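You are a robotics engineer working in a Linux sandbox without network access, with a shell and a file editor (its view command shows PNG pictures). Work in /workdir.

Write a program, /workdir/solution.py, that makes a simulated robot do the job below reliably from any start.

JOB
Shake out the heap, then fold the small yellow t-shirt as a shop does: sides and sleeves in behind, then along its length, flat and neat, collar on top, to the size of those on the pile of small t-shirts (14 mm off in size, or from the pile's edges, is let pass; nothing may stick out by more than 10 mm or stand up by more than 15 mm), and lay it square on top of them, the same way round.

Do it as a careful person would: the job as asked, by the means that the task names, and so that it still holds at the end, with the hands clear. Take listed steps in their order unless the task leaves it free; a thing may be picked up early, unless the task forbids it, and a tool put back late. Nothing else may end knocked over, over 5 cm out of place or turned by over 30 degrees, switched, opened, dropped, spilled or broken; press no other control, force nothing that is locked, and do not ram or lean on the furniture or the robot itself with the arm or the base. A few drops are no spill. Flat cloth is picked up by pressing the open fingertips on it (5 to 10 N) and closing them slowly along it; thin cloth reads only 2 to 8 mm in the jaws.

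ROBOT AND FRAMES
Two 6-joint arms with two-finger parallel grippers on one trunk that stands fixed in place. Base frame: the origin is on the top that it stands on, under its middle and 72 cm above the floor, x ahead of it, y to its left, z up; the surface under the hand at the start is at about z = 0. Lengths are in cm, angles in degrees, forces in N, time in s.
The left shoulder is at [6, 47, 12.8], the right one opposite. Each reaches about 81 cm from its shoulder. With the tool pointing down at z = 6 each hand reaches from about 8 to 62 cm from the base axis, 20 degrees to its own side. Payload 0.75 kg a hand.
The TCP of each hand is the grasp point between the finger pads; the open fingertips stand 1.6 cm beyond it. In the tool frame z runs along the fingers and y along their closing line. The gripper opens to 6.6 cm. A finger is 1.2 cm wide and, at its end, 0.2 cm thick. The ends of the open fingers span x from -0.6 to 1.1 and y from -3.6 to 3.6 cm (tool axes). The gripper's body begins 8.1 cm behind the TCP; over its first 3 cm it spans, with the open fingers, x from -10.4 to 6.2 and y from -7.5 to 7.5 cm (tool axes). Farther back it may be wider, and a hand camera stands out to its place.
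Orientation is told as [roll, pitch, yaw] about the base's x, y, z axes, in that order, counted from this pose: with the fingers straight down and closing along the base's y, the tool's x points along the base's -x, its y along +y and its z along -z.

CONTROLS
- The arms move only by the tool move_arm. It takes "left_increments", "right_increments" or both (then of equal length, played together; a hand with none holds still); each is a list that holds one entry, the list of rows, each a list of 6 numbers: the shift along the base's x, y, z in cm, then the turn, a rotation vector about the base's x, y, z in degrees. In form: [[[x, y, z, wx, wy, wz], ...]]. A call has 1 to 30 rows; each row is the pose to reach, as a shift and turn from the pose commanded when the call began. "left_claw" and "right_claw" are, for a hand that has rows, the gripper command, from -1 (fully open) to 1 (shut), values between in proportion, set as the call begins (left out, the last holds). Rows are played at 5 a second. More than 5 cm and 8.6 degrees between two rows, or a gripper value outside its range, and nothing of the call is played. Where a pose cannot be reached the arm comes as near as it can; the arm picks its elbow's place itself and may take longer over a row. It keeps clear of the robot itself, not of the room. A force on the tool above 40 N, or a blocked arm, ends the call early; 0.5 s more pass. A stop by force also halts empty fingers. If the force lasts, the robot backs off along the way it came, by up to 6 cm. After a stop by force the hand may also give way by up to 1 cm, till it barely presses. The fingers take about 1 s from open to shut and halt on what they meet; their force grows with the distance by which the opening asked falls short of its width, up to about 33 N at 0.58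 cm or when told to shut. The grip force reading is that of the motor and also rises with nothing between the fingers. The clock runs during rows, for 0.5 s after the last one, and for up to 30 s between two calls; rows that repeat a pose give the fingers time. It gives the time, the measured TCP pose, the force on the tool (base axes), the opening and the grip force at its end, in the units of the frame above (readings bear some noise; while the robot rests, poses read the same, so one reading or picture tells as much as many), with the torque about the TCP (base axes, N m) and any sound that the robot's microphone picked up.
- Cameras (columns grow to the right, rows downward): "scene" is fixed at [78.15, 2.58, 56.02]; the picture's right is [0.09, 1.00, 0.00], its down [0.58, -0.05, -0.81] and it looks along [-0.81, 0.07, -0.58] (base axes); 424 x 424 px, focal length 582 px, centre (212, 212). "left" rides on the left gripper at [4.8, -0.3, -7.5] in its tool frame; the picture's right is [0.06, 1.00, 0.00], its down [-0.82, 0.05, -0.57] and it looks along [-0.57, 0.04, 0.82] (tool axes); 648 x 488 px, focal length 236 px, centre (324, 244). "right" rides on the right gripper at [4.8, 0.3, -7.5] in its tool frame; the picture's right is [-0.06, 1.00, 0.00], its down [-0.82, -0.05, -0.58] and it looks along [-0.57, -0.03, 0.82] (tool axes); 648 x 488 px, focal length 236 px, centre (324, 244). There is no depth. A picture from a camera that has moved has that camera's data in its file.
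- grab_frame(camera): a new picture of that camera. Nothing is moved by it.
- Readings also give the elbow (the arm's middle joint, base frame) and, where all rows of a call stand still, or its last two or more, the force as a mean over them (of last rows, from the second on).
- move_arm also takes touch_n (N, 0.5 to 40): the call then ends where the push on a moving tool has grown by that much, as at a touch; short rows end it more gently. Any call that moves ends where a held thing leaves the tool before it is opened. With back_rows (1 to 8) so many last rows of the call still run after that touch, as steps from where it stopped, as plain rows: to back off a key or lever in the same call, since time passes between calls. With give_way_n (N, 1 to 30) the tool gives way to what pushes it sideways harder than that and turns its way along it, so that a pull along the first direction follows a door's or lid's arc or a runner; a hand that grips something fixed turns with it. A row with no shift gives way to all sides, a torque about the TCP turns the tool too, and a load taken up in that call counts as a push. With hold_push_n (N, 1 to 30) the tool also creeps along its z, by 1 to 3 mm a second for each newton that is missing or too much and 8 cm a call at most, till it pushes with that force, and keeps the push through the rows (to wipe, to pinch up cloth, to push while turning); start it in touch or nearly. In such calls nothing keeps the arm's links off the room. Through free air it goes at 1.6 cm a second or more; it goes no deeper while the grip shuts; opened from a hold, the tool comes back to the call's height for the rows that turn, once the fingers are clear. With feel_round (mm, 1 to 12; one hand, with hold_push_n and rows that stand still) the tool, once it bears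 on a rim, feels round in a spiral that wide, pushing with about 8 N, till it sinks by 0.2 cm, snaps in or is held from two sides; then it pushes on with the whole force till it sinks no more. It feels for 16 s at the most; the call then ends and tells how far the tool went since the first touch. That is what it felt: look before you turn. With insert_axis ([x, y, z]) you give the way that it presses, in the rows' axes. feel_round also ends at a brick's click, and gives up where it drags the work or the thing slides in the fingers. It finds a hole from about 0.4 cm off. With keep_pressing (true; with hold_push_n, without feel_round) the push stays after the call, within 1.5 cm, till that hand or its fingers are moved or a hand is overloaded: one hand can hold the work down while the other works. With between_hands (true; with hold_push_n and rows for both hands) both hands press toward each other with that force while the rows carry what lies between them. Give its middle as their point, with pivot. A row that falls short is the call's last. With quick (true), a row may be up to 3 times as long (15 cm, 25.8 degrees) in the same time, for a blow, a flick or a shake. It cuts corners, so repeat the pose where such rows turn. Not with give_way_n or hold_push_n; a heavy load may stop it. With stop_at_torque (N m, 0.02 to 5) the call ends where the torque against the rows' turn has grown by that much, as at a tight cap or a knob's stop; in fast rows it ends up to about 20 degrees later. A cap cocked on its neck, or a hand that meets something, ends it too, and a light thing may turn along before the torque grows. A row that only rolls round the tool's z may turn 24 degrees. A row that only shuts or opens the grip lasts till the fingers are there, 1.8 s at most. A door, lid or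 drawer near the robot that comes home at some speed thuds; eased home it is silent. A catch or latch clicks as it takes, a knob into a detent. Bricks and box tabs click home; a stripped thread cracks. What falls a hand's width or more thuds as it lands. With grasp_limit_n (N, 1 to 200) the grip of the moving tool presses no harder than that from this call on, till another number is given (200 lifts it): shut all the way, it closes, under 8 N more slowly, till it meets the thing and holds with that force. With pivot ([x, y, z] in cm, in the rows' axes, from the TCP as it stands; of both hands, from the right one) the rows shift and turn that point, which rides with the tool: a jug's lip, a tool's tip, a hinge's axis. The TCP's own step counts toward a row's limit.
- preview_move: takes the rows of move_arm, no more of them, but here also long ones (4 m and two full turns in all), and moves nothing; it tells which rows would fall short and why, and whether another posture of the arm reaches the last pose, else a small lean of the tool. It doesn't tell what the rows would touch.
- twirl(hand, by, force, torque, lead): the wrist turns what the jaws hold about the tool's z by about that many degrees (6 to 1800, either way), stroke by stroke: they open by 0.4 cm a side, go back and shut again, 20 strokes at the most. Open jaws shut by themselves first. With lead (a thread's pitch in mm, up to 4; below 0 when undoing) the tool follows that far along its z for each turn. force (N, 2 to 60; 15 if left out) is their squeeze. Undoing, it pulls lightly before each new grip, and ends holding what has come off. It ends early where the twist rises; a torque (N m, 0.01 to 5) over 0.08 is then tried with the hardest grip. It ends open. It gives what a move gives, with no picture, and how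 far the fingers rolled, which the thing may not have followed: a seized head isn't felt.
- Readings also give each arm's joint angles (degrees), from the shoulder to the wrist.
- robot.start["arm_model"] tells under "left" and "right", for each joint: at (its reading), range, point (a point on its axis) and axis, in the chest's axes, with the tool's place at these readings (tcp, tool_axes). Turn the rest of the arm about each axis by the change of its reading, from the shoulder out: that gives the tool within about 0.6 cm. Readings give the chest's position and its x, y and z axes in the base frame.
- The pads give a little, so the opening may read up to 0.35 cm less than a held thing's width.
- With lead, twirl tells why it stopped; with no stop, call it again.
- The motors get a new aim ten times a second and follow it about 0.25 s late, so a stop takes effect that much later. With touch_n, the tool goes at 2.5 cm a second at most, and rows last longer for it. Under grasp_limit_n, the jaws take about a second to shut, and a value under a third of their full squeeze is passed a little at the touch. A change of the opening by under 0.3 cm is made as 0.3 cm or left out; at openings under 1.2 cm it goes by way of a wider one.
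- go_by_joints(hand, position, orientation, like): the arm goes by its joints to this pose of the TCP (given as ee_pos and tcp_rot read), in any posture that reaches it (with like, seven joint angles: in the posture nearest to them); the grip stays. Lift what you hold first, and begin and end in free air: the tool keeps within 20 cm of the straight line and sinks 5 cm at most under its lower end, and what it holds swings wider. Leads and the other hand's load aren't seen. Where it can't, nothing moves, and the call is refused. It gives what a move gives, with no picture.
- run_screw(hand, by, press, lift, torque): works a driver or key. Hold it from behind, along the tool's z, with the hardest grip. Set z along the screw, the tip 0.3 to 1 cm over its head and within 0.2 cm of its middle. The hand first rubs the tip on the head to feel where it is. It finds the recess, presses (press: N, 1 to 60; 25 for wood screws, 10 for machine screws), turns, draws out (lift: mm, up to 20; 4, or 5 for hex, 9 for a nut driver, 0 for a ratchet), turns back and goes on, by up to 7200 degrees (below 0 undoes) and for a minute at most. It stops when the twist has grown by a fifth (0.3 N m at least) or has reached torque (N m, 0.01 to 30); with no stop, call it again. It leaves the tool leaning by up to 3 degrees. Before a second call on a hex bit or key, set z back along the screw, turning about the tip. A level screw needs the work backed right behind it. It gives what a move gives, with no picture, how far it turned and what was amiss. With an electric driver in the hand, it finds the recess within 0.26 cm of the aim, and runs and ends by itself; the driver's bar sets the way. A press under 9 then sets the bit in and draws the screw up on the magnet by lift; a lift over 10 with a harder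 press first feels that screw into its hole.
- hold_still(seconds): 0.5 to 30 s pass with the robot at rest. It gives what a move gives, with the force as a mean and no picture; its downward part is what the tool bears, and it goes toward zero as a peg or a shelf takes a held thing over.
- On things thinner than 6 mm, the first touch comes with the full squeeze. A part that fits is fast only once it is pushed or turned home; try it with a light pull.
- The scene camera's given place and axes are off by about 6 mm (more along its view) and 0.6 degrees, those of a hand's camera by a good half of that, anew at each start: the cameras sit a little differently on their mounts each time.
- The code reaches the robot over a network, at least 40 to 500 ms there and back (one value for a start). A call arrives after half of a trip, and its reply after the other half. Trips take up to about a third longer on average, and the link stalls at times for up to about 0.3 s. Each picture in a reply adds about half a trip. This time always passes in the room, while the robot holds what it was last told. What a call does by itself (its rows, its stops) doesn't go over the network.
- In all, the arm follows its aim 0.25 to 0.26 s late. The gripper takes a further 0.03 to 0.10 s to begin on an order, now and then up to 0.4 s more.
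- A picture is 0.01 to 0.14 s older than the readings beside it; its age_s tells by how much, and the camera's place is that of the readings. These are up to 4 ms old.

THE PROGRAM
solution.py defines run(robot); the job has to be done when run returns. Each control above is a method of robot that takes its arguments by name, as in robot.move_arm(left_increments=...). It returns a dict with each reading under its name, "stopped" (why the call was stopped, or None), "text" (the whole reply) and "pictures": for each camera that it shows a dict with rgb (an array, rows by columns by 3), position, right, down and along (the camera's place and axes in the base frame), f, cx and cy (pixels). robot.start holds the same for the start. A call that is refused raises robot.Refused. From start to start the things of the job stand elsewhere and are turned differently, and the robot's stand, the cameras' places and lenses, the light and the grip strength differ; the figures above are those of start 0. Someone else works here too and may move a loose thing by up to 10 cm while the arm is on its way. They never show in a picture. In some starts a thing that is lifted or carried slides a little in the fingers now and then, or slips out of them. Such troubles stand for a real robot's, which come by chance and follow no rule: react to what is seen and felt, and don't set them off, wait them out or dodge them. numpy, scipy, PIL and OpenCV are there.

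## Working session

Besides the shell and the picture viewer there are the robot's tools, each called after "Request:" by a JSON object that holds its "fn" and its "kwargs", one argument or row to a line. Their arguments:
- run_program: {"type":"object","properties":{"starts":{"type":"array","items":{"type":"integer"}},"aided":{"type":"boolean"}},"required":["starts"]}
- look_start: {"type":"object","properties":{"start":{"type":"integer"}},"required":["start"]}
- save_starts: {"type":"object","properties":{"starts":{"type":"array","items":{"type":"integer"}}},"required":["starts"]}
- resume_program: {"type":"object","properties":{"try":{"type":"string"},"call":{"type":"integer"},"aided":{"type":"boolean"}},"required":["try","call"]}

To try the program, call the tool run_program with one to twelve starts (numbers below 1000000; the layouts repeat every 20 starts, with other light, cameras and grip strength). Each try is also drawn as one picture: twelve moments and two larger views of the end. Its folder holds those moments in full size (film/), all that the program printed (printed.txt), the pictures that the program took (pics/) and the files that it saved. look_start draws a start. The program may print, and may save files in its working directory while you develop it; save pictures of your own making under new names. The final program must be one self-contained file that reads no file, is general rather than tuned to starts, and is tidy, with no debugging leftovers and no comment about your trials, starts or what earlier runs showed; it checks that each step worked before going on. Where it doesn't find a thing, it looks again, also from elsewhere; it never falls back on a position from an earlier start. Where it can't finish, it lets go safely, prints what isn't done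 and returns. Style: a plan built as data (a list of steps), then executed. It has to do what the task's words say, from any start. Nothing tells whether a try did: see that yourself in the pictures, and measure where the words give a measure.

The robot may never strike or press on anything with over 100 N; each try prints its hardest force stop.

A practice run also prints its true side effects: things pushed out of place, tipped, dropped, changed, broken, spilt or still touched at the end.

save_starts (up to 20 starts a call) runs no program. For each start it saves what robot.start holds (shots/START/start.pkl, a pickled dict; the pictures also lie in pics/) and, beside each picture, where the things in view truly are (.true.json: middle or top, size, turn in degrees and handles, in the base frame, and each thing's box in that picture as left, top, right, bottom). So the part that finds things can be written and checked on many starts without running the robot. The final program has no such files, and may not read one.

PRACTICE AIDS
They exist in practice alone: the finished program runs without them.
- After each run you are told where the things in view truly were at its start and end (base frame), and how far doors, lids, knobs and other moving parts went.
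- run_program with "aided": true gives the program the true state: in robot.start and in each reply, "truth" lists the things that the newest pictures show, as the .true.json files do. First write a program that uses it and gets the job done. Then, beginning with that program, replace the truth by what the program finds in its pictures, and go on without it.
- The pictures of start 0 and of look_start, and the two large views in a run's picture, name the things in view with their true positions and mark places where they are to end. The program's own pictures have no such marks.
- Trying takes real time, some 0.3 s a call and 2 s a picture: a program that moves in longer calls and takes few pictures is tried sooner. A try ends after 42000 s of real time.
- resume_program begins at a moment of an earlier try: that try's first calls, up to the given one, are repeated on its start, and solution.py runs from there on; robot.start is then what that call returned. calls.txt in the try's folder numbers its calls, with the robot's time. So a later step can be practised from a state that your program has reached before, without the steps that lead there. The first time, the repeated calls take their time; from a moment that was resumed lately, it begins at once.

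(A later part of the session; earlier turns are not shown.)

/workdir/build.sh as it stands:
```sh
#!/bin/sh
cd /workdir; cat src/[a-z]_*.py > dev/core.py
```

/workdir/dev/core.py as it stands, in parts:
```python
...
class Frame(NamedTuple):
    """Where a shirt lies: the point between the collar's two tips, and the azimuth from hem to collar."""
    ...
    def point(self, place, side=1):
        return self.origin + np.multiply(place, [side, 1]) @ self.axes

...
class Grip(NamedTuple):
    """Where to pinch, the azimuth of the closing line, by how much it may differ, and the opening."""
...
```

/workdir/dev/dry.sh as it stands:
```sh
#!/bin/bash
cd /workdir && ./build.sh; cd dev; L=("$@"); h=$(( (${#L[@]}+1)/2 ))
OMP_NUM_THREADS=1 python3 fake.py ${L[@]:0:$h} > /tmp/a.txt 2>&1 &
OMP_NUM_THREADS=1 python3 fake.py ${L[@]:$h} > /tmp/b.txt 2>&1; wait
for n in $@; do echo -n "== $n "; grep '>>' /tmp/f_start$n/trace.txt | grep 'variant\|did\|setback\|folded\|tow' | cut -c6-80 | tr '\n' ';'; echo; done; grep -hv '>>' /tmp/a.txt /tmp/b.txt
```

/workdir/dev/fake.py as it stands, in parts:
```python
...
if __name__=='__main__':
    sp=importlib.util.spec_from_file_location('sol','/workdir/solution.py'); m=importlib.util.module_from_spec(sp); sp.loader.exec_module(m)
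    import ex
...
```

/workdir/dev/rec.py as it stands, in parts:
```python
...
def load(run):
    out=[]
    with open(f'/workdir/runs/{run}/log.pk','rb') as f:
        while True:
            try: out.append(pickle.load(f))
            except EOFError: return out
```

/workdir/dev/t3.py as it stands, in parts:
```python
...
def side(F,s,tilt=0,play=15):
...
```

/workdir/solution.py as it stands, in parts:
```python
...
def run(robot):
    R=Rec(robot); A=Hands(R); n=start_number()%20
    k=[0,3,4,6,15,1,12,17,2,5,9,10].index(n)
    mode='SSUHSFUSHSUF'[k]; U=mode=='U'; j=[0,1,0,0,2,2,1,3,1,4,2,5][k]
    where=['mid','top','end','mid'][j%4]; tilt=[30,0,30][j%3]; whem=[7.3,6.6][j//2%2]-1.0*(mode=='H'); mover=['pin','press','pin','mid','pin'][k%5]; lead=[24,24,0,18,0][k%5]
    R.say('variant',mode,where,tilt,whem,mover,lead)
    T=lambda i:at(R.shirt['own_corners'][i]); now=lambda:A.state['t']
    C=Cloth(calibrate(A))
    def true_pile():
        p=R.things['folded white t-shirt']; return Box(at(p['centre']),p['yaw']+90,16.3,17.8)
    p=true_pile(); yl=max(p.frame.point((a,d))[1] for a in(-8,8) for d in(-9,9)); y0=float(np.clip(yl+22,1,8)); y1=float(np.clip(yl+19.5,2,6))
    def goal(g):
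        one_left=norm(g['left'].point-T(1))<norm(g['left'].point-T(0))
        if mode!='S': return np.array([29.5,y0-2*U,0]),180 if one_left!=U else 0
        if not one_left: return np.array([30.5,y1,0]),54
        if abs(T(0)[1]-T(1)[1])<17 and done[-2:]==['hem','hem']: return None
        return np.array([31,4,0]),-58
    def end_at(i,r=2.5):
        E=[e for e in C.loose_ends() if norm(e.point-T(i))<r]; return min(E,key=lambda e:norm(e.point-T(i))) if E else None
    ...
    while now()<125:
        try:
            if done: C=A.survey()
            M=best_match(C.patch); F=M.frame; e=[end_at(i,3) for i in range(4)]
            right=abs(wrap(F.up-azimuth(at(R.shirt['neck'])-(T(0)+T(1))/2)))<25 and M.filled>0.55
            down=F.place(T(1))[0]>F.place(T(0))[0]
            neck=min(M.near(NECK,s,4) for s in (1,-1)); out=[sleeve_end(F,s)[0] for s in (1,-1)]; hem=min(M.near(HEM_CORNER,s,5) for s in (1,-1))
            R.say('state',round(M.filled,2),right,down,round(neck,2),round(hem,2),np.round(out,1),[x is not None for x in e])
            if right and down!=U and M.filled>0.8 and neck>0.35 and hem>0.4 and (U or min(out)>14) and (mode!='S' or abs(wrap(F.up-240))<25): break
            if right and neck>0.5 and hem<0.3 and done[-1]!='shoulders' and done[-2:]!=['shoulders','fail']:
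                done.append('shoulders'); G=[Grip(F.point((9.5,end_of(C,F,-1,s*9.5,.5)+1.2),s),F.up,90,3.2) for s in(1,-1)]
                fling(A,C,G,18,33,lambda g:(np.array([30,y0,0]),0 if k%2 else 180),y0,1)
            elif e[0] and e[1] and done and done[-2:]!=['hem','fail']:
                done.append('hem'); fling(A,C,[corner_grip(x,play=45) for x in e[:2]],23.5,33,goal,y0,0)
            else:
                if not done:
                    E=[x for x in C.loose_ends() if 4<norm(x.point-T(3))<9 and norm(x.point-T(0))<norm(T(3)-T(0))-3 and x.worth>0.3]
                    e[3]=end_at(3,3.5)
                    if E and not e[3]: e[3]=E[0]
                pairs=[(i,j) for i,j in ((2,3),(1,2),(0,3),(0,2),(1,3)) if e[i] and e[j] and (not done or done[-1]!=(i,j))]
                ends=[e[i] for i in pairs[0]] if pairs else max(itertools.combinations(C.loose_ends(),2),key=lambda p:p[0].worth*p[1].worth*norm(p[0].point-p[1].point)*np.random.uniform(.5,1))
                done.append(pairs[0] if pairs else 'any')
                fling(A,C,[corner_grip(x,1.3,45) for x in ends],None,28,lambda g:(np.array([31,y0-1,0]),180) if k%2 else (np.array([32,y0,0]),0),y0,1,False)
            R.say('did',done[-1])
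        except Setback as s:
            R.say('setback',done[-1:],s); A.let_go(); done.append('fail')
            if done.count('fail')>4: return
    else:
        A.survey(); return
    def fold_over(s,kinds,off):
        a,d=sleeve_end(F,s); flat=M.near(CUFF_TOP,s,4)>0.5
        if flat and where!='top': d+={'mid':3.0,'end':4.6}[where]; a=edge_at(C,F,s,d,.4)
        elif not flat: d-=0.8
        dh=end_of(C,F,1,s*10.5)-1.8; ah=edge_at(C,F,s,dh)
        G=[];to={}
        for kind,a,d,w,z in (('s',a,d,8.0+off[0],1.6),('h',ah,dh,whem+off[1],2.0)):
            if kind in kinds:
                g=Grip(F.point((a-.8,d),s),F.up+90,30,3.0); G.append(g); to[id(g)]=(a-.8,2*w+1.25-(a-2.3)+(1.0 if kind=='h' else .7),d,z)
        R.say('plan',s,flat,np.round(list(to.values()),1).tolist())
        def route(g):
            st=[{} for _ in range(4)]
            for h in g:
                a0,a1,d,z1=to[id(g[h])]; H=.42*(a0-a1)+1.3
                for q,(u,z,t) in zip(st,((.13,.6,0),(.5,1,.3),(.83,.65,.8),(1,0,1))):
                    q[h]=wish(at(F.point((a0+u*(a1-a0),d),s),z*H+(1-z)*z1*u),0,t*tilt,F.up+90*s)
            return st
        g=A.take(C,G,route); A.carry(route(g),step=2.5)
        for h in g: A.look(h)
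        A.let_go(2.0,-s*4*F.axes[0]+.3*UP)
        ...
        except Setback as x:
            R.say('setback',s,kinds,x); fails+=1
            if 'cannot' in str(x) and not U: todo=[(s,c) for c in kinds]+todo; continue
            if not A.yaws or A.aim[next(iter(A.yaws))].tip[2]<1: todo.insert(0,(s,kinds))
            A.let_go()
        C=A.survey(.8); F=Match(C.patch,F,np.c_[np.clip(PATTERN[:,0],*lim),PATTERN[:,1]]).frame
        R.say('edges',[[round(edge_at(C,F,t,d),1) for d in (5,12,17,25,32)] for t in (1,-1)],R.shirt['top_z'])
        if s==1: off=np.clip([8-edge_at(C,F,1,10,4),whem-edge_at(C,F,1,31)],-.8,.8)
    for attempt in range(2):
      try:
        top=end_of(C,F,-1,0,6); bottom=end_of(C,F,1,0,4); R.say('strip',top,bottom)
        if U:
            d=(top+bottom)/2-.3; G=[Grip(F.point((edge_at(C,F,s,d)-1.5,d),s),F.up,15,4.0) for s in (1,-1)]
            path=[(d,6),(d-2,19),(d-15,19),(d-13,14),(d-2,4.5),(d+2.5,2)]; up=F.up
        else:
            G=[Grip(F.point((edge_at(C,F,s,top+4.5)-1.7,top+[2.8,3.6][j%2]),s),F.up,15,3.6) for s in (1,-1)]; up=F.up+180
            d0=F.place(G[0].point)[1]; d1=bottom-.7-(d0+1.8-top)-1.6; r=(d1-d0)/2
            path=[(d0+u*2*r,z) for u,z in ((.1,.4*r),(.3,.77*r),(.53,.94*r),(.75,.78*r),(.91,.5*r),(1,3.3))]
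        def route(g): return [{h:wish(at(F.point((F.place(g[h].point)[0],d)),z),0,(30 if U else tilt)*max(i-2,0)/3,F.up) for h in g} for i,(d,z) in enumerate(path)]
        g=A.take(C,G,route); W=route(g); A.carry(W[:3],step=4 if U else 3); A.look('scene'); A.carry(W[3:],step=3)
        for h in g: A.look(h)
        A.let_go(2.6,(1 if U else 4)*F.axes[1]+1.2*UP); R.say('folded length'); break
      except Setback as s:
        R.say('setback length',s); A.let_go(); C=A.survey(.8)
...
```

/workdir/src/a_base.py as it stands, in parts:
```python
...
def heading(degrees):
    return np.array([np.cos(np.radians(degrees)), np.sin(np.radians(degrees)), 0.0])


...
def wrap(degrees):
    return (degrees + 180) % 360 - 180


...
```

View /workdir/start0/pics/000_scene.png

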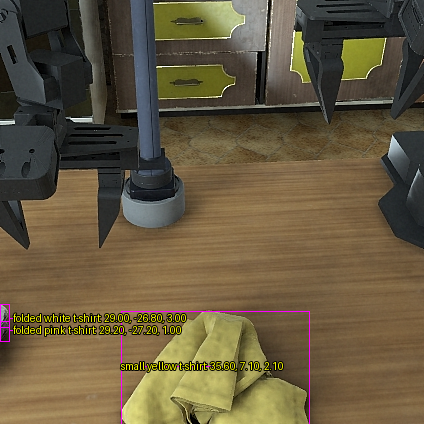

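View /workdir/view/a.jpg

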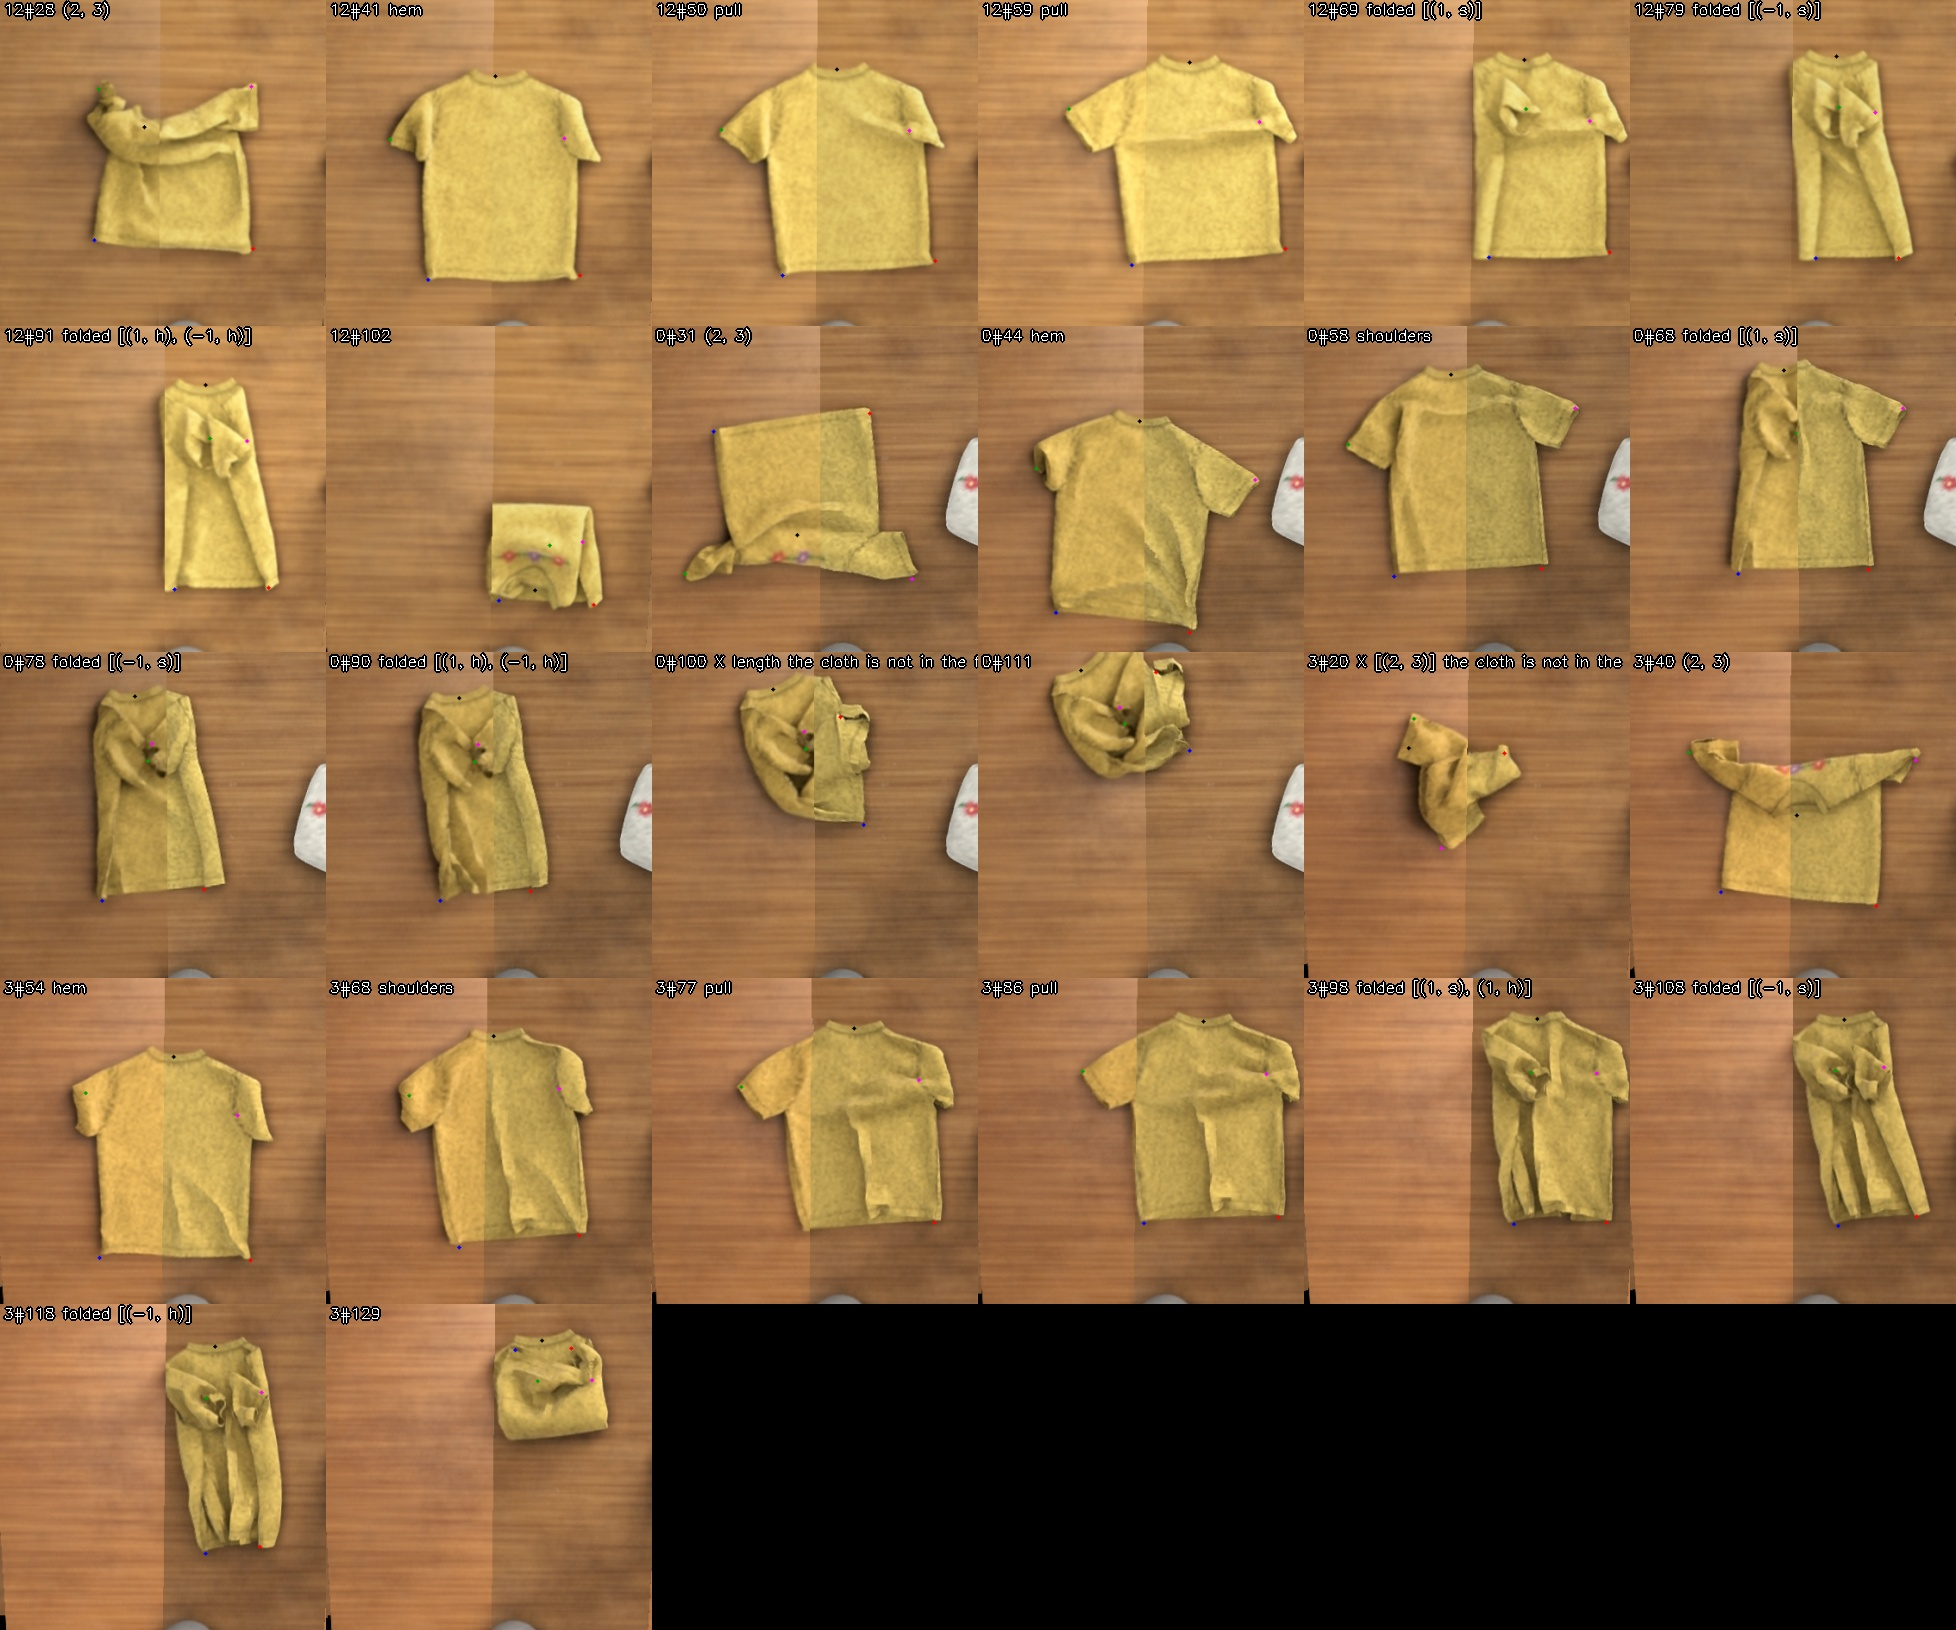

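View /workdir/runs/006_start12/film.png

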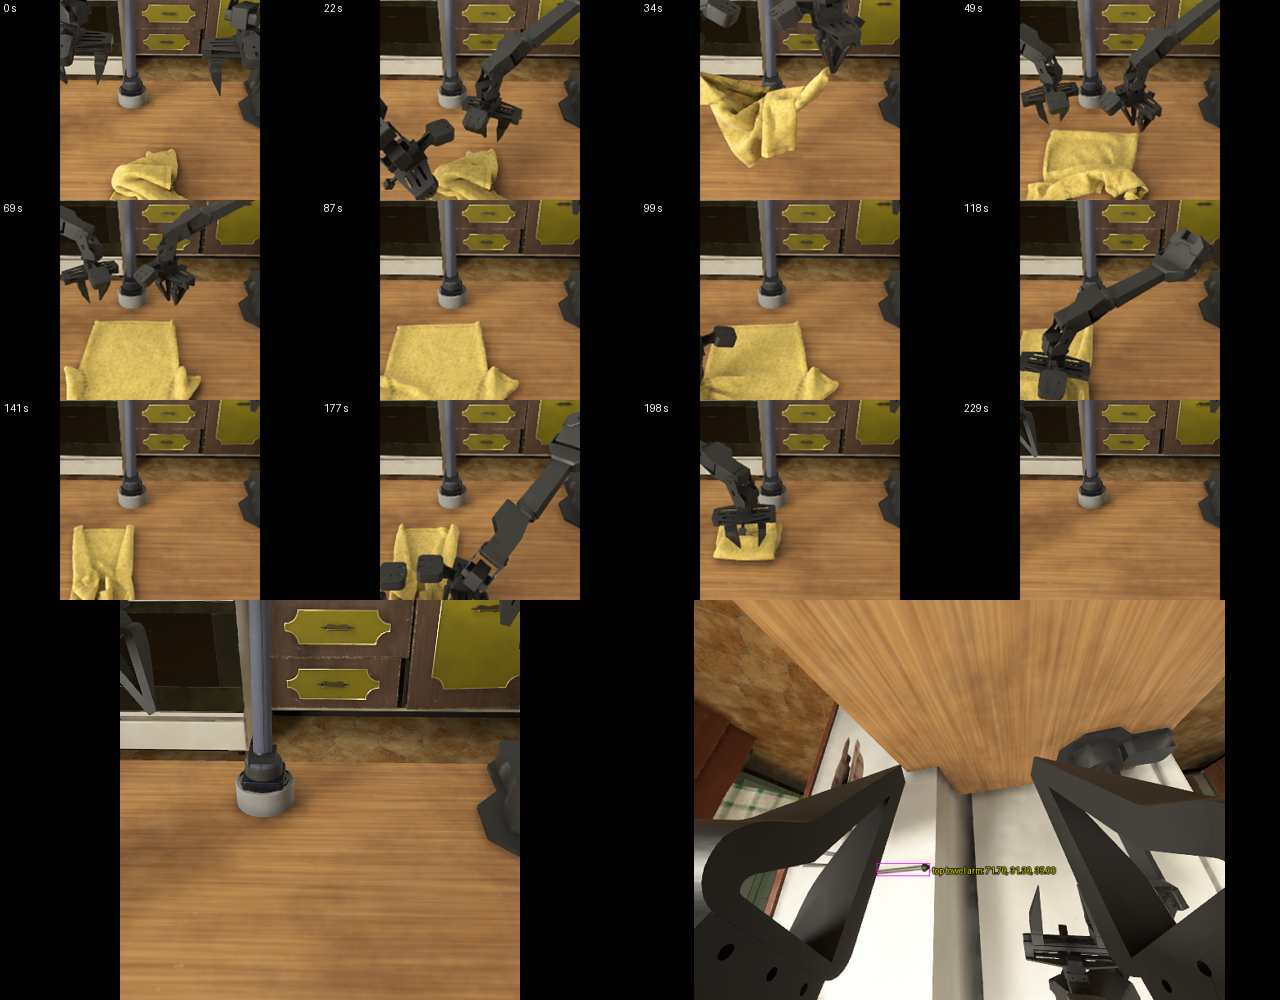

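```bash
cd /workdir && ./build.sh && cd dev && export OMP_NUM_THREADS=1 && (timeout 500 python3 t3.py > /tmp/t3.txt & timeout 550 python3 t4.py > /tmp/t4.txt; wait; cut -c1-200 /tmp/t3.txt; cat /tmp/t4.txt)
```

```text
0 1 1 FAIL [[40, 0], [42, 0]][]
0 1 -1 FAIL [[0, 42], [0, 39]][]
0 8 1 FAIL [[36, 0], [40, 0]][]
0 8 -1 r:0 0@-180>8@92 l:0 0@-180>5@12
180 1 1 FAIL [[0, 42], [0, 26]][]
180 1 -1 FAIL [[42, 0], [30, 0]][]
180 8 1 r:0 10@-0>5@-12 l:-15 30@-15>7@-76
180 8 -1 FAIL [[31, 0], [33, 0]][]
200 1 1 FAIL [[0, 32], [0, 15]][]
200 1 -1 r:35 30@35>0@-180 l:20 0@-180>0@-180
200 8 1 r:20 10@20>0@-180 l:5 20@5>0@-180
200 8 -1 FAIL [[42, 0], [42, 0]][]
220 1 1 FAIL [[0, 19], [0, 8]][]
220 1 -1 r:40 20@40>0@-180 l:40 0@-180>0@-180
220 8 1 r:40 0@-180>0@-180 l:25 10@25>0@-180
220 8 -1 r:55 30@55>0@-180 l:40 0@-180>0@-180
45 29 0 | FAIL2 | l 10>10 r 0>10 | FAIL | FAIL
45 29 4 | FAIL2 | l 0>0 r 0>0 | FAIL | FAIL
45 29 8 | FAIL0 | l 0>0 r 0>0 | FAIL | FAIL
45 33 0 | 0/65 5/5 5/5 | l 0>0 r 0>0 | FAIL | FAIL
45 33 4 | FAIL0 | l 0>0 r 0>0 | FAIL | FAIL
45 33 8 | FAIL0 | l 0>0 r 0>0 | FAIL | FAIL
60 29 0 | 0/65 5/5 5/5 | l 0>10 r 20>10 | FAIL | FAIL
60 29 4 | FAIL0 | l 10>10 r 0>10 | l 30>10 r 0>10 | FAIL
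60 29 8 | FAIL0 | l 10>10 r 0>10 | l 20>10 r 0>10 | FAIL
60 33 0 | FAIL0 | l 10>10 r 10>10 | FAIL | FAIL
60 33 4 | FAIL0 | l 0>10 r 20>10 | FAIL | FAIL
60 33 8 | FAIL0 | l 20>10 r 0>10 | l 40>10 r 0>10 | FAIL
120 29 0 | FAIL0 | l 0>0 r 0>0 | l 0>10 r 20>10 | r20>15 l10>24
120 29 4 | 0/40 5/5 25/0 | l 0>10 r 10>10 | l 0>10 r 20>10 | r20>15 l10>17
120 29 8 | 0/50 5/5 15/5 | l 0>10 r 10>10 | l 0>10 r 30>10 | FAIL
120 33 0 | 0/35 10/5 40/0 | l 0>0 r 0>0 | l 0>10 r 20>10 | r20>15 l10>28
120 33 4 | 0/40 5/5 30/0 | l 0>0 r 0>0 | l 0>10 r 40>10 | r30>15 l0>20
120 33 8 | 0/50 5/5 24/5 | l 0>10 r 10>10 | FAIL | r30>20 l0>21
135 29 0 | FAIL0 | l 10>0 r 0>0 | FAIL | r20>15 l10>19
135 29 4 | FAIL0 | l 0>0 r 0>0 | FAIL | r20>15 l10>15
135 29 8 | FAIL0 | l 0>0 r 0>0 | FAIL | r20>15 l10>15
135 33 0 | 0/25 5/5 30/0 | l 10>0 r 0>0 | FAIL | r20>15 l10>22
135 33 4 | 0/30 5/5 25/0 | l 0>0 r 0>0 | FAIL | r20>15 l10>19
135 33 8 | 0/40 5/5 16/5 | l 0>0 r 0>0 | FAIL | r30>15 l0>15
210 29 0 | 35/0 5/5 0/15 | FAIL | r 20>0 l 0>0 | r40>25 l10>25
210 29 4 | 15/0 5/5 0/20 | r 20>0 l 40>0 | r 30>0 l 0>0 | r30>27 l20>25
210 29 8 | 5/5 5/5 0/30 | r 10>0 l 20>0 | FAIL | r20>30 l30>20
210 33 0 | 10/0 5/5 0/20 | FAIL | r 20>0 l 0>0 | r20>27 l30>25
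210 33 4 | 5/5 5/5 0/30 | FAIL | r 30>0 l 0>0 | r20>29 l30>20
210 33 8 | 5/5 0/10 0/40 | r 10>0 l 30>0 | FAIL | r30>33 l20>20
225 29 0 | FAIL0 | FAIL | r 10>0 l 0>0 | r10>19 l20>15
225 29 4 | 45/0 5/5 0/35 | r 0>10 l 30>10 | r 20>0 l 0>0 | r10>27 l20>15
225 29 8 | 25/0 5/12 0/40 | r 0>0 l 0>0 | FAIL | r10>29 l20>10
225 33 0 | 25/0 5/5 0/30 | FAIL | r 10>0 l 0>0 | r0>22 l30>15
225 33 4 | 15/0 5/7 0/40 | FAIL | r 20>0 l 0>0 | r10>28 l20>10
225 33 8 | FAIL2 | r 10>0 l 20>0 | r 30>5 l 0>0 | r0>36 l30>5
240 29 0 | FAIL0 | r 0>10 l 20>10 | r 0>0 l 0>0 | r10>24 l20>15
240 29 4 | 25/0 5/11 0/40 | r 0>0 l 0>0 | r 10>10 l 0>10 | r10>29 l20>15
240 29 8 | FAIL2 | r 10>0 l 0>0 | r 20>10 l 0>10 | r10>36 l20>10
240 33 0 | 35/0 5/10 0/40 | r 0>10 l 20>10 | r 0>0 l 0>0 | r0>28 l30>15
240 33 4 | 25/0 5/15 0/50 | r 10>10 l 10>10 | r 10>10 l 0>10 | r0>31 l30>10
240 33 8 | FAIL2 | r 10>0 l 0>0 | r 20>10 l 0>10 | r0>41 l30>10
255 29 0 | 45/0 5/9 0/40 | r 0>10 l 20>10 | r 10>10 l 20>10 | r0>27 l30>20
255 29 4 | 35/5 5/19 0/50 | r 10>10 l 10>10 | r 0>10 l 10>10 | r10>34 l20>15
255 29 8 | FAIL2 | r 20>10 l 0>10 | r 10>10 l 0>10 | r10>39 l20>10
255 33 0 | 45/5 5/14 0/45 | r 10>10 l 10>10 | r 0>10 l 10>10 | r0>29 l30>15
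255 33 4 | FAIL2 | r 20>10 l 0>10 | r 0>10 l 10>10 | r0>38 l30>15
255 33 8 | FAIL2 | r 20>10 l 0>10 | r 10>10 l 0>10 | r0>48 l30>10
300 29 0 | 65/0 5/5 5/5 | FAIL | r 0>10 l 20>10 | FAIL
300 29 4 | 55/0 5/5 5/9 | FAIL | r 0>10 l 20>10 | FAIL
300 29 8 | 50/0 5/5 0/15 | FAIL | r 10>10 l 10>10 | FAIL
300 33 0 | FAIL0 | FAIL | r 10>10 l 10>10 | FAIL
300 33 4 | 60/0 5/5 0/10 | FAIL | r 20>10 l 0>10 | FAIL
300 33 8 | 55/5 5/5 0/20 | FAIL | r 20>10 l 0>10 | FAIL
315 29 0 | FAIL2 | FAIL | r 10>10 l 0>10 | FAIL
315 29 4 | 50/0 5/5 5/5 | FAIL | r 10>10 l 0>10 | l40>25 r10>25
315 29 8 | 45/5 5/5 0/5 | FAIL | r 0>0 l 0>0 | l20>25 r30>25
315 33 0 | 65/0 5/5 5/5 | FAIL | r 0>0 l 0>0 | FAIL
315 33 4 | 55/5 5/5 5/5 | FAIL | r 0>0 l 0>0 | FAIL
315 33 8 | 50/10 5/5 0/5 | FAIL | r 0>5 l 0>0 | FAIL
330 29 0 | FAIL2 | FAIL | r 0>0 l 0>0 | l30>25 r20>25
330 29 4 | 40/10 5/5 20/10 | FAIL | r 0>0 l 0>0 | l20>25 r30>25
330 29 8 | 35/15 5/5 5/2 | FAIL | r 0>0 l 0>0 | l10>15 r20>15
330 33 0 | 55/10 5/5 5/5 | FAIL | r 0>0 l 0>0 | l40>25 r10>25
330 33 4 | 50/15 5/5 5/5 | FAIL | r 0>0 l 0>0 | l30>25 r20>25
330 33 8 | 40/25 5/5 5/5 | FAIL | r 0>5 l 0>0 | l30>25 r20>25
```

```bash
cd /workdir/dev && cat > t6.py <<'E'
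from t3 import *
for up in map(int,sys.argv[1:]):
    for y0 in(1,4,8):
        F=Frame(np.array([30,y0,0])+17*heading(up),up)
        print(up,y0,'|',' | '.join(side(F,s,0,90)[:70] for s in (1,-1)),flush=True)
E
export OMP_NUM_THREADS=1; (timeout 500 python3 t6.py 0 345 330 15 30 > /tmp/t3.txt & timeout 550 python3 t6.py 150 165 180 195 210 > /tmp/t4.txt; wait; cat /tmp/t3.txt /tmp/t4.txt); python3 - <<'E'
import json,glob
for n in range(20):
    T={}
    for f in glob.glob(f'/workdir/shots/{n}/pics/*.true.json'):
        for t in json.load(open(f))['things']: T[t['name']]=t
    w=T.get('folded white t-shirt'); s=T['small yellow t-shirt']
    print(n,w and (w['centre'],w['yaw']),[[round(v) for v in c[:2]] for c in s['own_corners']])
E
```

```text
0 1 | l:0 0@-180>0@-180 r:45 20@45>0@-180 | r:0 0@-180>0@-180 l:-30 10@-30>0@-180
0 4 | l:0 0@-180>0@-180 r:45 20@45>0@-180 | r:0 0@-180>0@-180 l:0 0@-180>0@-180
0 8 | l:0 0@-180>0@-180 r:60 30@60>10@82 | r:0 0@-180>8@92 l:0 0@-180>5@12
345 1 | l:-15 0@-180>0@-180 r:120 30@120>5@80 | r:-15 0@-180>0@-180 l:-15 0@-180>0@-180
345 4 | l:-15 0@-180>0@-180 r:120 40@120>15@80 | r:-15 0@-180>0@-180 l:-15 0@-180>0@-180
345 8 | l:-15 0@-180>0@-180 r:90 40@90>25@81 | r:-15 0@-180>5@120 l:-15 0@-180>5@-3
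330 1 | l:-30 0@-180>0@-180 r:105 40@105>15@77 | r:-30 0@-180>0@-180 l:-30 0@-180>0@-180
330 4 | l:-30 0@-180>0@-180 r:90 40@90>20@78 | r:-30 0@-180>0@-180 l:-30 0@-180>0@-180
330 8 | FAIL [[153, 0], [110, 0]][] | r:-30 0@-180>0@-180 l:-30 0@-180>0@-180
15 1 | l:15 0@-180>0@-180 r:15 0@-180>0@-180 | r:15 0@-180>0@-180 l:-120 20@-120>0@-180
15 4 | l:15 0@-180>0@-180 r:45 10@45>0@-180 | r:15 0@-180>0@-180 l:-135 20@-135>0@-180
15 8 | l:15 0@-180>0@-180 r:75 20@75>0@-180 | r:15 0@-180>10@63 l:-165 0@-180>0@-180
30 1 | l:30 0@-180>0@-180 r:30 0@-180>0@-180 | l:-90 40@-90>5@-138 r:30 0@-180>5@42
30 4 | l:30 0@-180>0@-180 r:30 0@-180>0@-180 | r:30 0@-180>6@92 l:-120 30@-120>9@12
30 8 | l:30 0@-180>0@-180 r:60 10@60>0@-180 | r:30 0@-180>16@76 l:-135 20@-135>10@42
150 1 | l:-30 20@-30>0@-180 r:-30 0@-180>0@-180 | l:-30 0@-180>0@-180 r:15 40@15>10@48
150 4 | l:-30 10@-30>0@-180 r:-30 0@-180>0@-180 | l:-30 0@-180>0@-180 r:15 40@15>15@50
150 8 | l:-30 0@-180>0@-180 r:-30 0@-180>0@-180 | l:-30 0@-180>5@-18 r:45 40@45>24@64
165 1 | l:-30 30@-30>0@-180 r:-15 0@-180>0@-180 | l:-15 0@-180>5@-3 r:30 40@30>18@64
165 4 | l:-30 20@-30>0@-180 r:-15 0@-180>0@-180 | l:-15 0@-180>10@-3 r:45 40@45>26@72
165 8 | l:-15 10@-15>0@-180 r:-15 0@-180>5@50 | FAIL [[147, 0], [118, 0]][]
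180 1 | r:0 10@-0>10@-12 l:-30 40@-30>23@-70 | l:0 0@-180>10@12 r:45 40@45>28@68
180 4 | l:-30 30@-30>5@-12 r:0 0@-180>9@79 | r:60 40@60>0@-180 l:0 0@-180>0@-180
180 8 | r:0 10@-0>5@-12 l:-15 30@-15>7@-75 | FAIL [[132, 0], [145, 0]][]
195 1 | r:15 10@15>5@3 l:-15 40@-15>17@-63 | r:45 30@45>0@-180 l:15 0@-180>0@-180
195 4 | r:15 10@15>5@3 l:-15 30@-15>12@-66 | r:45 40@45>0@-180 l:15 0@-180>0@-180
195 8 | r:15 10@15>0@-180 l:-15 20@-15>0@-180 | FAIL [[107, 0], [154, 0]][]
210 1 | r:30 0@-180>0@-180 l:-15 40@-15>5@-47 | r:45 20@45>0@-180 l:30 0@-180>0@-180
210 4 | r:30 10@30>0@-180 l:0 30@-0>0@-180 | r:45 30@45>0@-180 l:30 0@-180>0@-180
210 8 | r:30 10@30>0@-180 l:15 20@15>0@-180 | r:60 40@60>5@70 l:30 0@-180>0@-180
0 ([29.0, -26.8, 3.0], -112.0) [[42, 0], [42, 5], [45, 15], [26, 5]]
1 ([27.6, -42.1, 3.0], -107.0) [[36, 18], [33, 14], [23, 9], [44, 2]]
2 ([33.8, -41.1, 3.0], -75.0) [[25, 8], [29, 5], [34, -5], [41, 16]]
3 ([28.0, -32.2, 3.0], -97.0) [[40, -2], [41, 4], [47, 12], [26, 7]]
4 ([27.2, -47.7, 3.0], -84.0) [[50, -2], [47, 3], [46, 13], [33, -4]]
5 ([28.9, -29.0, 3.0], -58.0) [[25, 8], [29, 5], [34, -5], [41, 16]]
6 ([30.0, -31.6, 3.0], -59.0) [[46, 7], [42, 10], [37, 20], [30, -1]]
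7 ([25.7, -41.2, 3.0], -72.0) [[40, -2], [41, 3], [47, 12], [26, 8]]
8 ([30.1, -40.9, 3.0], -78.0) [[26, 4], [31, 2], [39, -4], [37, 17]]
9 ([31.1, -24.8, 3.0], -127.0) [[25, 6], [30, 4], [36, -5], [40, 16]]
10 ([36.2, -32.7, 3.0], -53.0) [[29, 15], [29, 10], [25, 0], [45, 9]]
11 ([36.9, -30.6, 3.0], -96.0) [[26, 10], [29, 6], [31, -4], [42, 14]]
12 ([29.1, -32.9, 3.0], -71.0) [[41, 16], [36, 14], [26, 14], [40, -1]]
13 ([36.2, -42.6, 3.0], -97.0) [[38, -2], [40, 2], [48, 10], [26, 10]]
14 ([36.5, -41.6, 3.0], -73.0) [[42, -1], [42, 5], [46, 14], [26, 6]]
15 ([29.2, -41.0, 3.0], -91.0) [[45, 4], [42, 8], [40, 19], [28, 0]]
16 ([33.6, -31.3, 3.0], -121.0) [[41, -2], [41, 4], [46, 13], [26, 7]]
17 ([35.3, -25.9, 3.0], -122.0) [[28, 14], [29, 9], [27, -1], [45, 10]]
18 ([34.7, -31.8, 3.0], -89.0) [[25, 8], [29, 4], [34, -5], [40, 16]]
19 ([29.1, -35.2, 3.0], -74.0) [[37, 17], [33, 14], [24, 10], [43, 1]]
```

```bash
cd /workdir && python3 - <<'E'
s=open('solution.py').read()
s=s.replace("""mode='SSUHSFUSHSUF'[k]; U=mode=='U'; j=[0,1,0,0,2,2,1,3,1,4,2,5][k]""","""mode='SSSHSSSSHSSS'[k]; U=False; j=[0,1,6,0,2,7,8,3,1,4,9,5][k]""")
old=s[s.index("        if mode!='S': return np.array([29.5"):s.index("    def end_at")]
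s=s.replace(old,"""        return (np.array([30,y0,0]),184) if one_left else (np.array([30,y1,0]),27)
""")
s=s.replace(" and (mode!='S' or abs(wrap(F.up-240))<25): break",": break")
s=s.replace("g=Grip(F.point((a-.8,d),s),F.up+90,30,3.0)","g=Grip(F.point((a-.8,d),s),F.up+90,90,3.0)")
open('solution.py','w').write(s)
E
timeout 560 dev/dry.sh 0 3 4 6 15 1 12 17 2 5 9 10
```

```text
== 0 variant S mid 30 7.3 pin 24;did (2, 3);did hem;folded 1 sh;folded -1 sh;folded length;tow 15.0 1 20 68 21;did tow;
== 3 variant S top 0 7.3 press 24;did (2, 3);did hem;folded 1 sh;folded -1 sh;folded length;did slide;tow 21.0 1 20 68 36;did tow;
== 4 variant S end 30 6.6 pin 0;did (2, 3);did hem;folded 1 sh;folded -1 sh;folded length;tow 0.0 1 16 65 46;did tow;
== 6 variant H mid 30 6.3 mid 18;did (2, 3);did hem;folded 1 h;folded 1 s;folded -1 h;folded -1 s;folded length;tow 9.0 1 21 -176 31;did tow;
== 15 variant S end 30 6.6 pin 0;did (2, 3);did hem;folded 1 sh;folded -1 sh;folded length;tow 0.0 1 16 65 38;did tow;
== 1 variant S mid 0 6.6 pin 24;did (2, 3);did hem;folded 1 sh;folded -1 sh;folded length;tow 15.0 1 26 -136 26;did tow;
== 12 variant S mid 30 7.3 press 24;did (2, 3);did hem;folded 1 sh;folded -1 sh;folded length;did slide;tow 24.0 1 16 69 63;did tow;
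== 17 variant S mid 30 6.6 pin 0;did (2, 3);did hem;folded 1 sh;folded -1 sh;folded length;tow 0.0 1 16 65 11;did tow;
== 2 variant H top 0 6.3 mid 18;did (2, 3);did hem;folded 1 h;folded 1 s;folded -1 h;folded -1 s;folded length;tow 12.0 1 25 25 15;did tow;
== 5 variant S mid 0 7.3 pin 0;did (2, 3);did hem;folded 1 sh;folded -1 sh;folded length;tow 0.0 1 10 65 72;did tow;
== 9 variant S top 30 7.3 pin 24;setback [(2, 3)] a place is out of reach;did hem;folded 1 sh;folded -1 sh;setback length the hands cannot get at the cloth there;setback length the hands cannot get at the cloth there;tow 12.0 1 26 -151 -12;tow 8.0 1 25 -151 -12;tow 0.0 1 21 -151 -12;tow 0.0 0.5 21 -151 -12;tow 0.0 0 21 -151 -12;setback transfer the hands cannot get at the cloth there;
== 10 variant S top 30 7.3 press 24;did (0, 3);did hem;folded 1 sh;folded -1 sh;folded length;did slide;tow 24.0 1 14 69 82;did tow;
0 t 117 off [ 7.7 32.9 -2.7]
3 t 138 off [ 8.9 36.9 -2.7]
4 t 121 off [ 9.7 51.8 -2.7]
6 t 149 off [-7.6 33.5 -2.7]
15 t 124 off [ 7.3 45.2 -2.7]
1 t 127 off [-5.2 43.7 -2.7]
12 t 135 off [ 7.8 37.3 -2.7]
17 t 120 off [ 1.6 33.6 -2.7]
2 t 154 off [ 3.  46.  -2.7]
5 t 121 off [ 7.9 33.3 -2.7]
9 t 86 off [-1.3 33.5 -2.7]
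10 t 136 off [ 0.6 37.1 -2.7]
```

```bash
cd /workdir && grep '>>' /tmp/f_start9/trace.txt | cut -c1-140 | head -20; timeout 560 dev/dry.sh 20 23 24 26 35 21 32 37 22 25 29 30
```

```text
  >> variant S top 30 7.3 pin 24
  >> cal {'left': 999, 'right': 999} {'left': [0.0, 0.0, 0.0, 0.0, 0.0, 0.0, 0.0, 0.0, 0.0, 0.0, 0.0, 0.0], 'right': [0.0, 0.0, 0.0, 0.0, 0.
  >> state 0.11 False False 0.0 0.0 [12.4  1.2] [True, False, True, True]
  >> aim right [36.2 -0.8  0. ] [-0.2  0.2  0. ] 0.34
  >> aim left [38.9 15.4  0. ] [-0.3 -0.6  0. ] 0.07
  >> stretch 19.9 19.9 0.0
  >> stretch 23.4 23.4 -0.0
  >> stretch 26.9 26.9 -0.0
  >> stretch 30.4 30.4 -0.01
  >> stretch 33.9 33.9 -0.01
  >> stretch 36 36.0 -0.01
  >> setback [(2, 3)] a place is out of reach
  >> state 0.73 True False 0.0 0.95 [20.5 20.3] [True, True, True, True]
  >> aim right [50.1 -3.9  0. ] [-0.2  0.   0. ] 0.05
  >> aim left [50.3 19.7  0. ] [-0.1  0.   0. ] 0.07
  >> did hem
  >> state 1.0 True True 0.95 0.94 [20.3 20.5] [True, True, True, True]
  >> plan 1 True [[19.5, -0.0, 10.1, 1.6], [12.2, 6.2, 32.7, 2.0]]
  >> aim left [35.9 27.8  0. ] [ 0.  -0.5  0. ] 0.08
  >> aim right [13.9 19.2  0. ] [ 0.2 -0.2  0. ] 0.08
== 20 variant S mid 30 7.3 pin 24;did (2, 3);did hem;folded 1 sh;folded -1 sh;folded length;tow 15.0 1 20 68 21;did tow;
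== 23 variant S top 0 7.3 press 24;did (2, 3);did hem;folded 1 sh;folded -1 sh;folded length;did slide;tow 15.0 1 23 -134 38;did tow;
== 24 variant S end 30 6.6 pin 0;did (2, 3);did hem;folded 1 sh;folded -1 sh;folded length;tow 0.0 1 21 -138 49;did tow;
== 26 variant H mid 30 6.3 mid 18;did (2, 3);did hem;folded 1 h;folded 1 s;folded -1 h;folded -1 s;folded length;tow 15.0 1 20 27 31;did tow;
== 35 variant S end 30 6.6 pin 0;did (2, 3);did hem;folded 1 sh;folded -1 sh;folded length;tow 0.0 1 20 -137 43;did tow;
== 21 variant S mid 0 6.6 pin 24;did (2, 3);did hem;folded 1 sh;folded -1 sh;folded length;tow 15.0 1 26 -136 26;did tow;
== 32 variant S mid 30 7.3 press 24;did (2, 3);did hem;folded 1 sh;folded -1 sh;folded length;did slide;tow 24.0 1 16 69 63;did tow;
== 37 variant S mid 30 6.6 pin 0;did (2, 3);did hem;folded 1 sh;folded -1 sh;setback length the hands cannot get at the cloth there;setback length the hands cannot get at the cloth there;tow 0.0 1 21 -152 -6;tow 0.0 1 21 -152 -6;tow 0.0 1 21 -152 -6;tow 0.0 0.5 21 -152 -6;tow 0.0 0 21 -152 -6;setback transfer the hands cannot get at the cloth there;
== 22 variant H top 0 6.3 mid 18;did (2, 3);did hem;folded 1 h;folded 1 s;folded -1 h;folded -1 s;folded length;tow 12.0 1 25 25 15;did tow;
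== 25 variant S mid 0 7.3 pin 0;did (2, 3);did hem;folded 1 sh;folded -1 sh;folded length;tow 0.0 1 10 65 72;did tow;
== 29 variant S top 30 7.3 pin 24;setback [(2, 3)] a place is out of reach;did hem;folded 1 sh;folded -1 sh;folded length;tow 15.0 1 24 58 -7;did tow;
== 30 variant S top 30 7.3 press 24;did (0, 3);did hem;folded 1 sh;folded -1 sh;folded length;did slide;tow 24.0 1 20 -134 82;did tow;
20 t 117 off [ 7.7 32.9 -2.7]
23 t 142 off [-5.8 34.  -2.7]
24 t 122 off [-4.6 49.4 -2.7]
26 t 152 off [ 6.6 36.4 -2.7]
35 t 127 off [-6.3 42.8 -2.7]
21 t 127 off [-5.2 43.7 -2.7]
32 t 135 off [ 7.8 37.3 -2.7]
37 t 87 off [-5.5 34.6 -2.7]
22 t 154 off [ 3.  46.  -2.7]
25 t 121 off [ 7.9 33.3 -2.7]
29 t 124 off [ 5.8 33.4 -2.7]
30 t 143 off [-13.9  34.2  -2.7]
```

```bash
cd /workdir && python3 - <<'E'
s=open('solution.py').read()
s=s.replace("(np.array([32,y0,0]),0),y0,1,False)","(np.array([33,min(y0,5),0]),0),y0,1,False)")
s=s.replace("for attempt in range(2):","for attempt in range(3):")
s=s.replace("top+[2.8,3.6][j%2]),s),F.up,15,3.6)","top+[2.8,3.6][j%2]),s),F.up,15+30*attempt,3.6)")
s=s.replace("(30 if U else tilt)*max(i-2,0)/3","tilt*(1-attempt/2)*max(i-2,0)/3")
open('solution.py','w').write(s)
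E
timeout 560 dev/dry.sh 9 37 29 17
```

```text
== 9 variant S top 30 7.3 pin 24;did (2, 3);did hem;folded 1 sh;folded -1 sh;setback length the hands cannot get at the cloth there;folded length;tow 9.0 1 25 -133 7;tow 8.0 1 25 -133 7;tow 0.0 1 21 -133 7;tow 0.0 0.5 21 -133 7;did tow;
== 37 variant S mid 30 6.6 pin 0;did (2, 3);did hem;folded 1 sh;folded -1 sh;setback length the hands cannot get at the cloth there;folded length;tow 0.0 1 22 -134 13;tow 0.0 1 22 -134 13;tow 0.0 1 22 -134 13;tow 0.0 0.5 22 -134 13;did tow;
== 29 variant S top 30 7.3 pin 24;did (2, 3);did hem;folded 1 sh;folded -1 sh;folded length;tow 12.0 1 20 72 8;did tow;
== 17 variant S mid 30 6.6 pin 0;did (2, 3);did hem;folded 1 sh;folded -1 sh;folded length;tow 0.0 1 16 65 11;did tow;
9 t 129 off [-8.7 33.3 -2.7]
37 t 130 off [-13.   34.5  -2.7]
29 t 123 off [ 5.7 33.3 -2.7]
17 t 120 off [ 1.6 33.6 -2.7]
```

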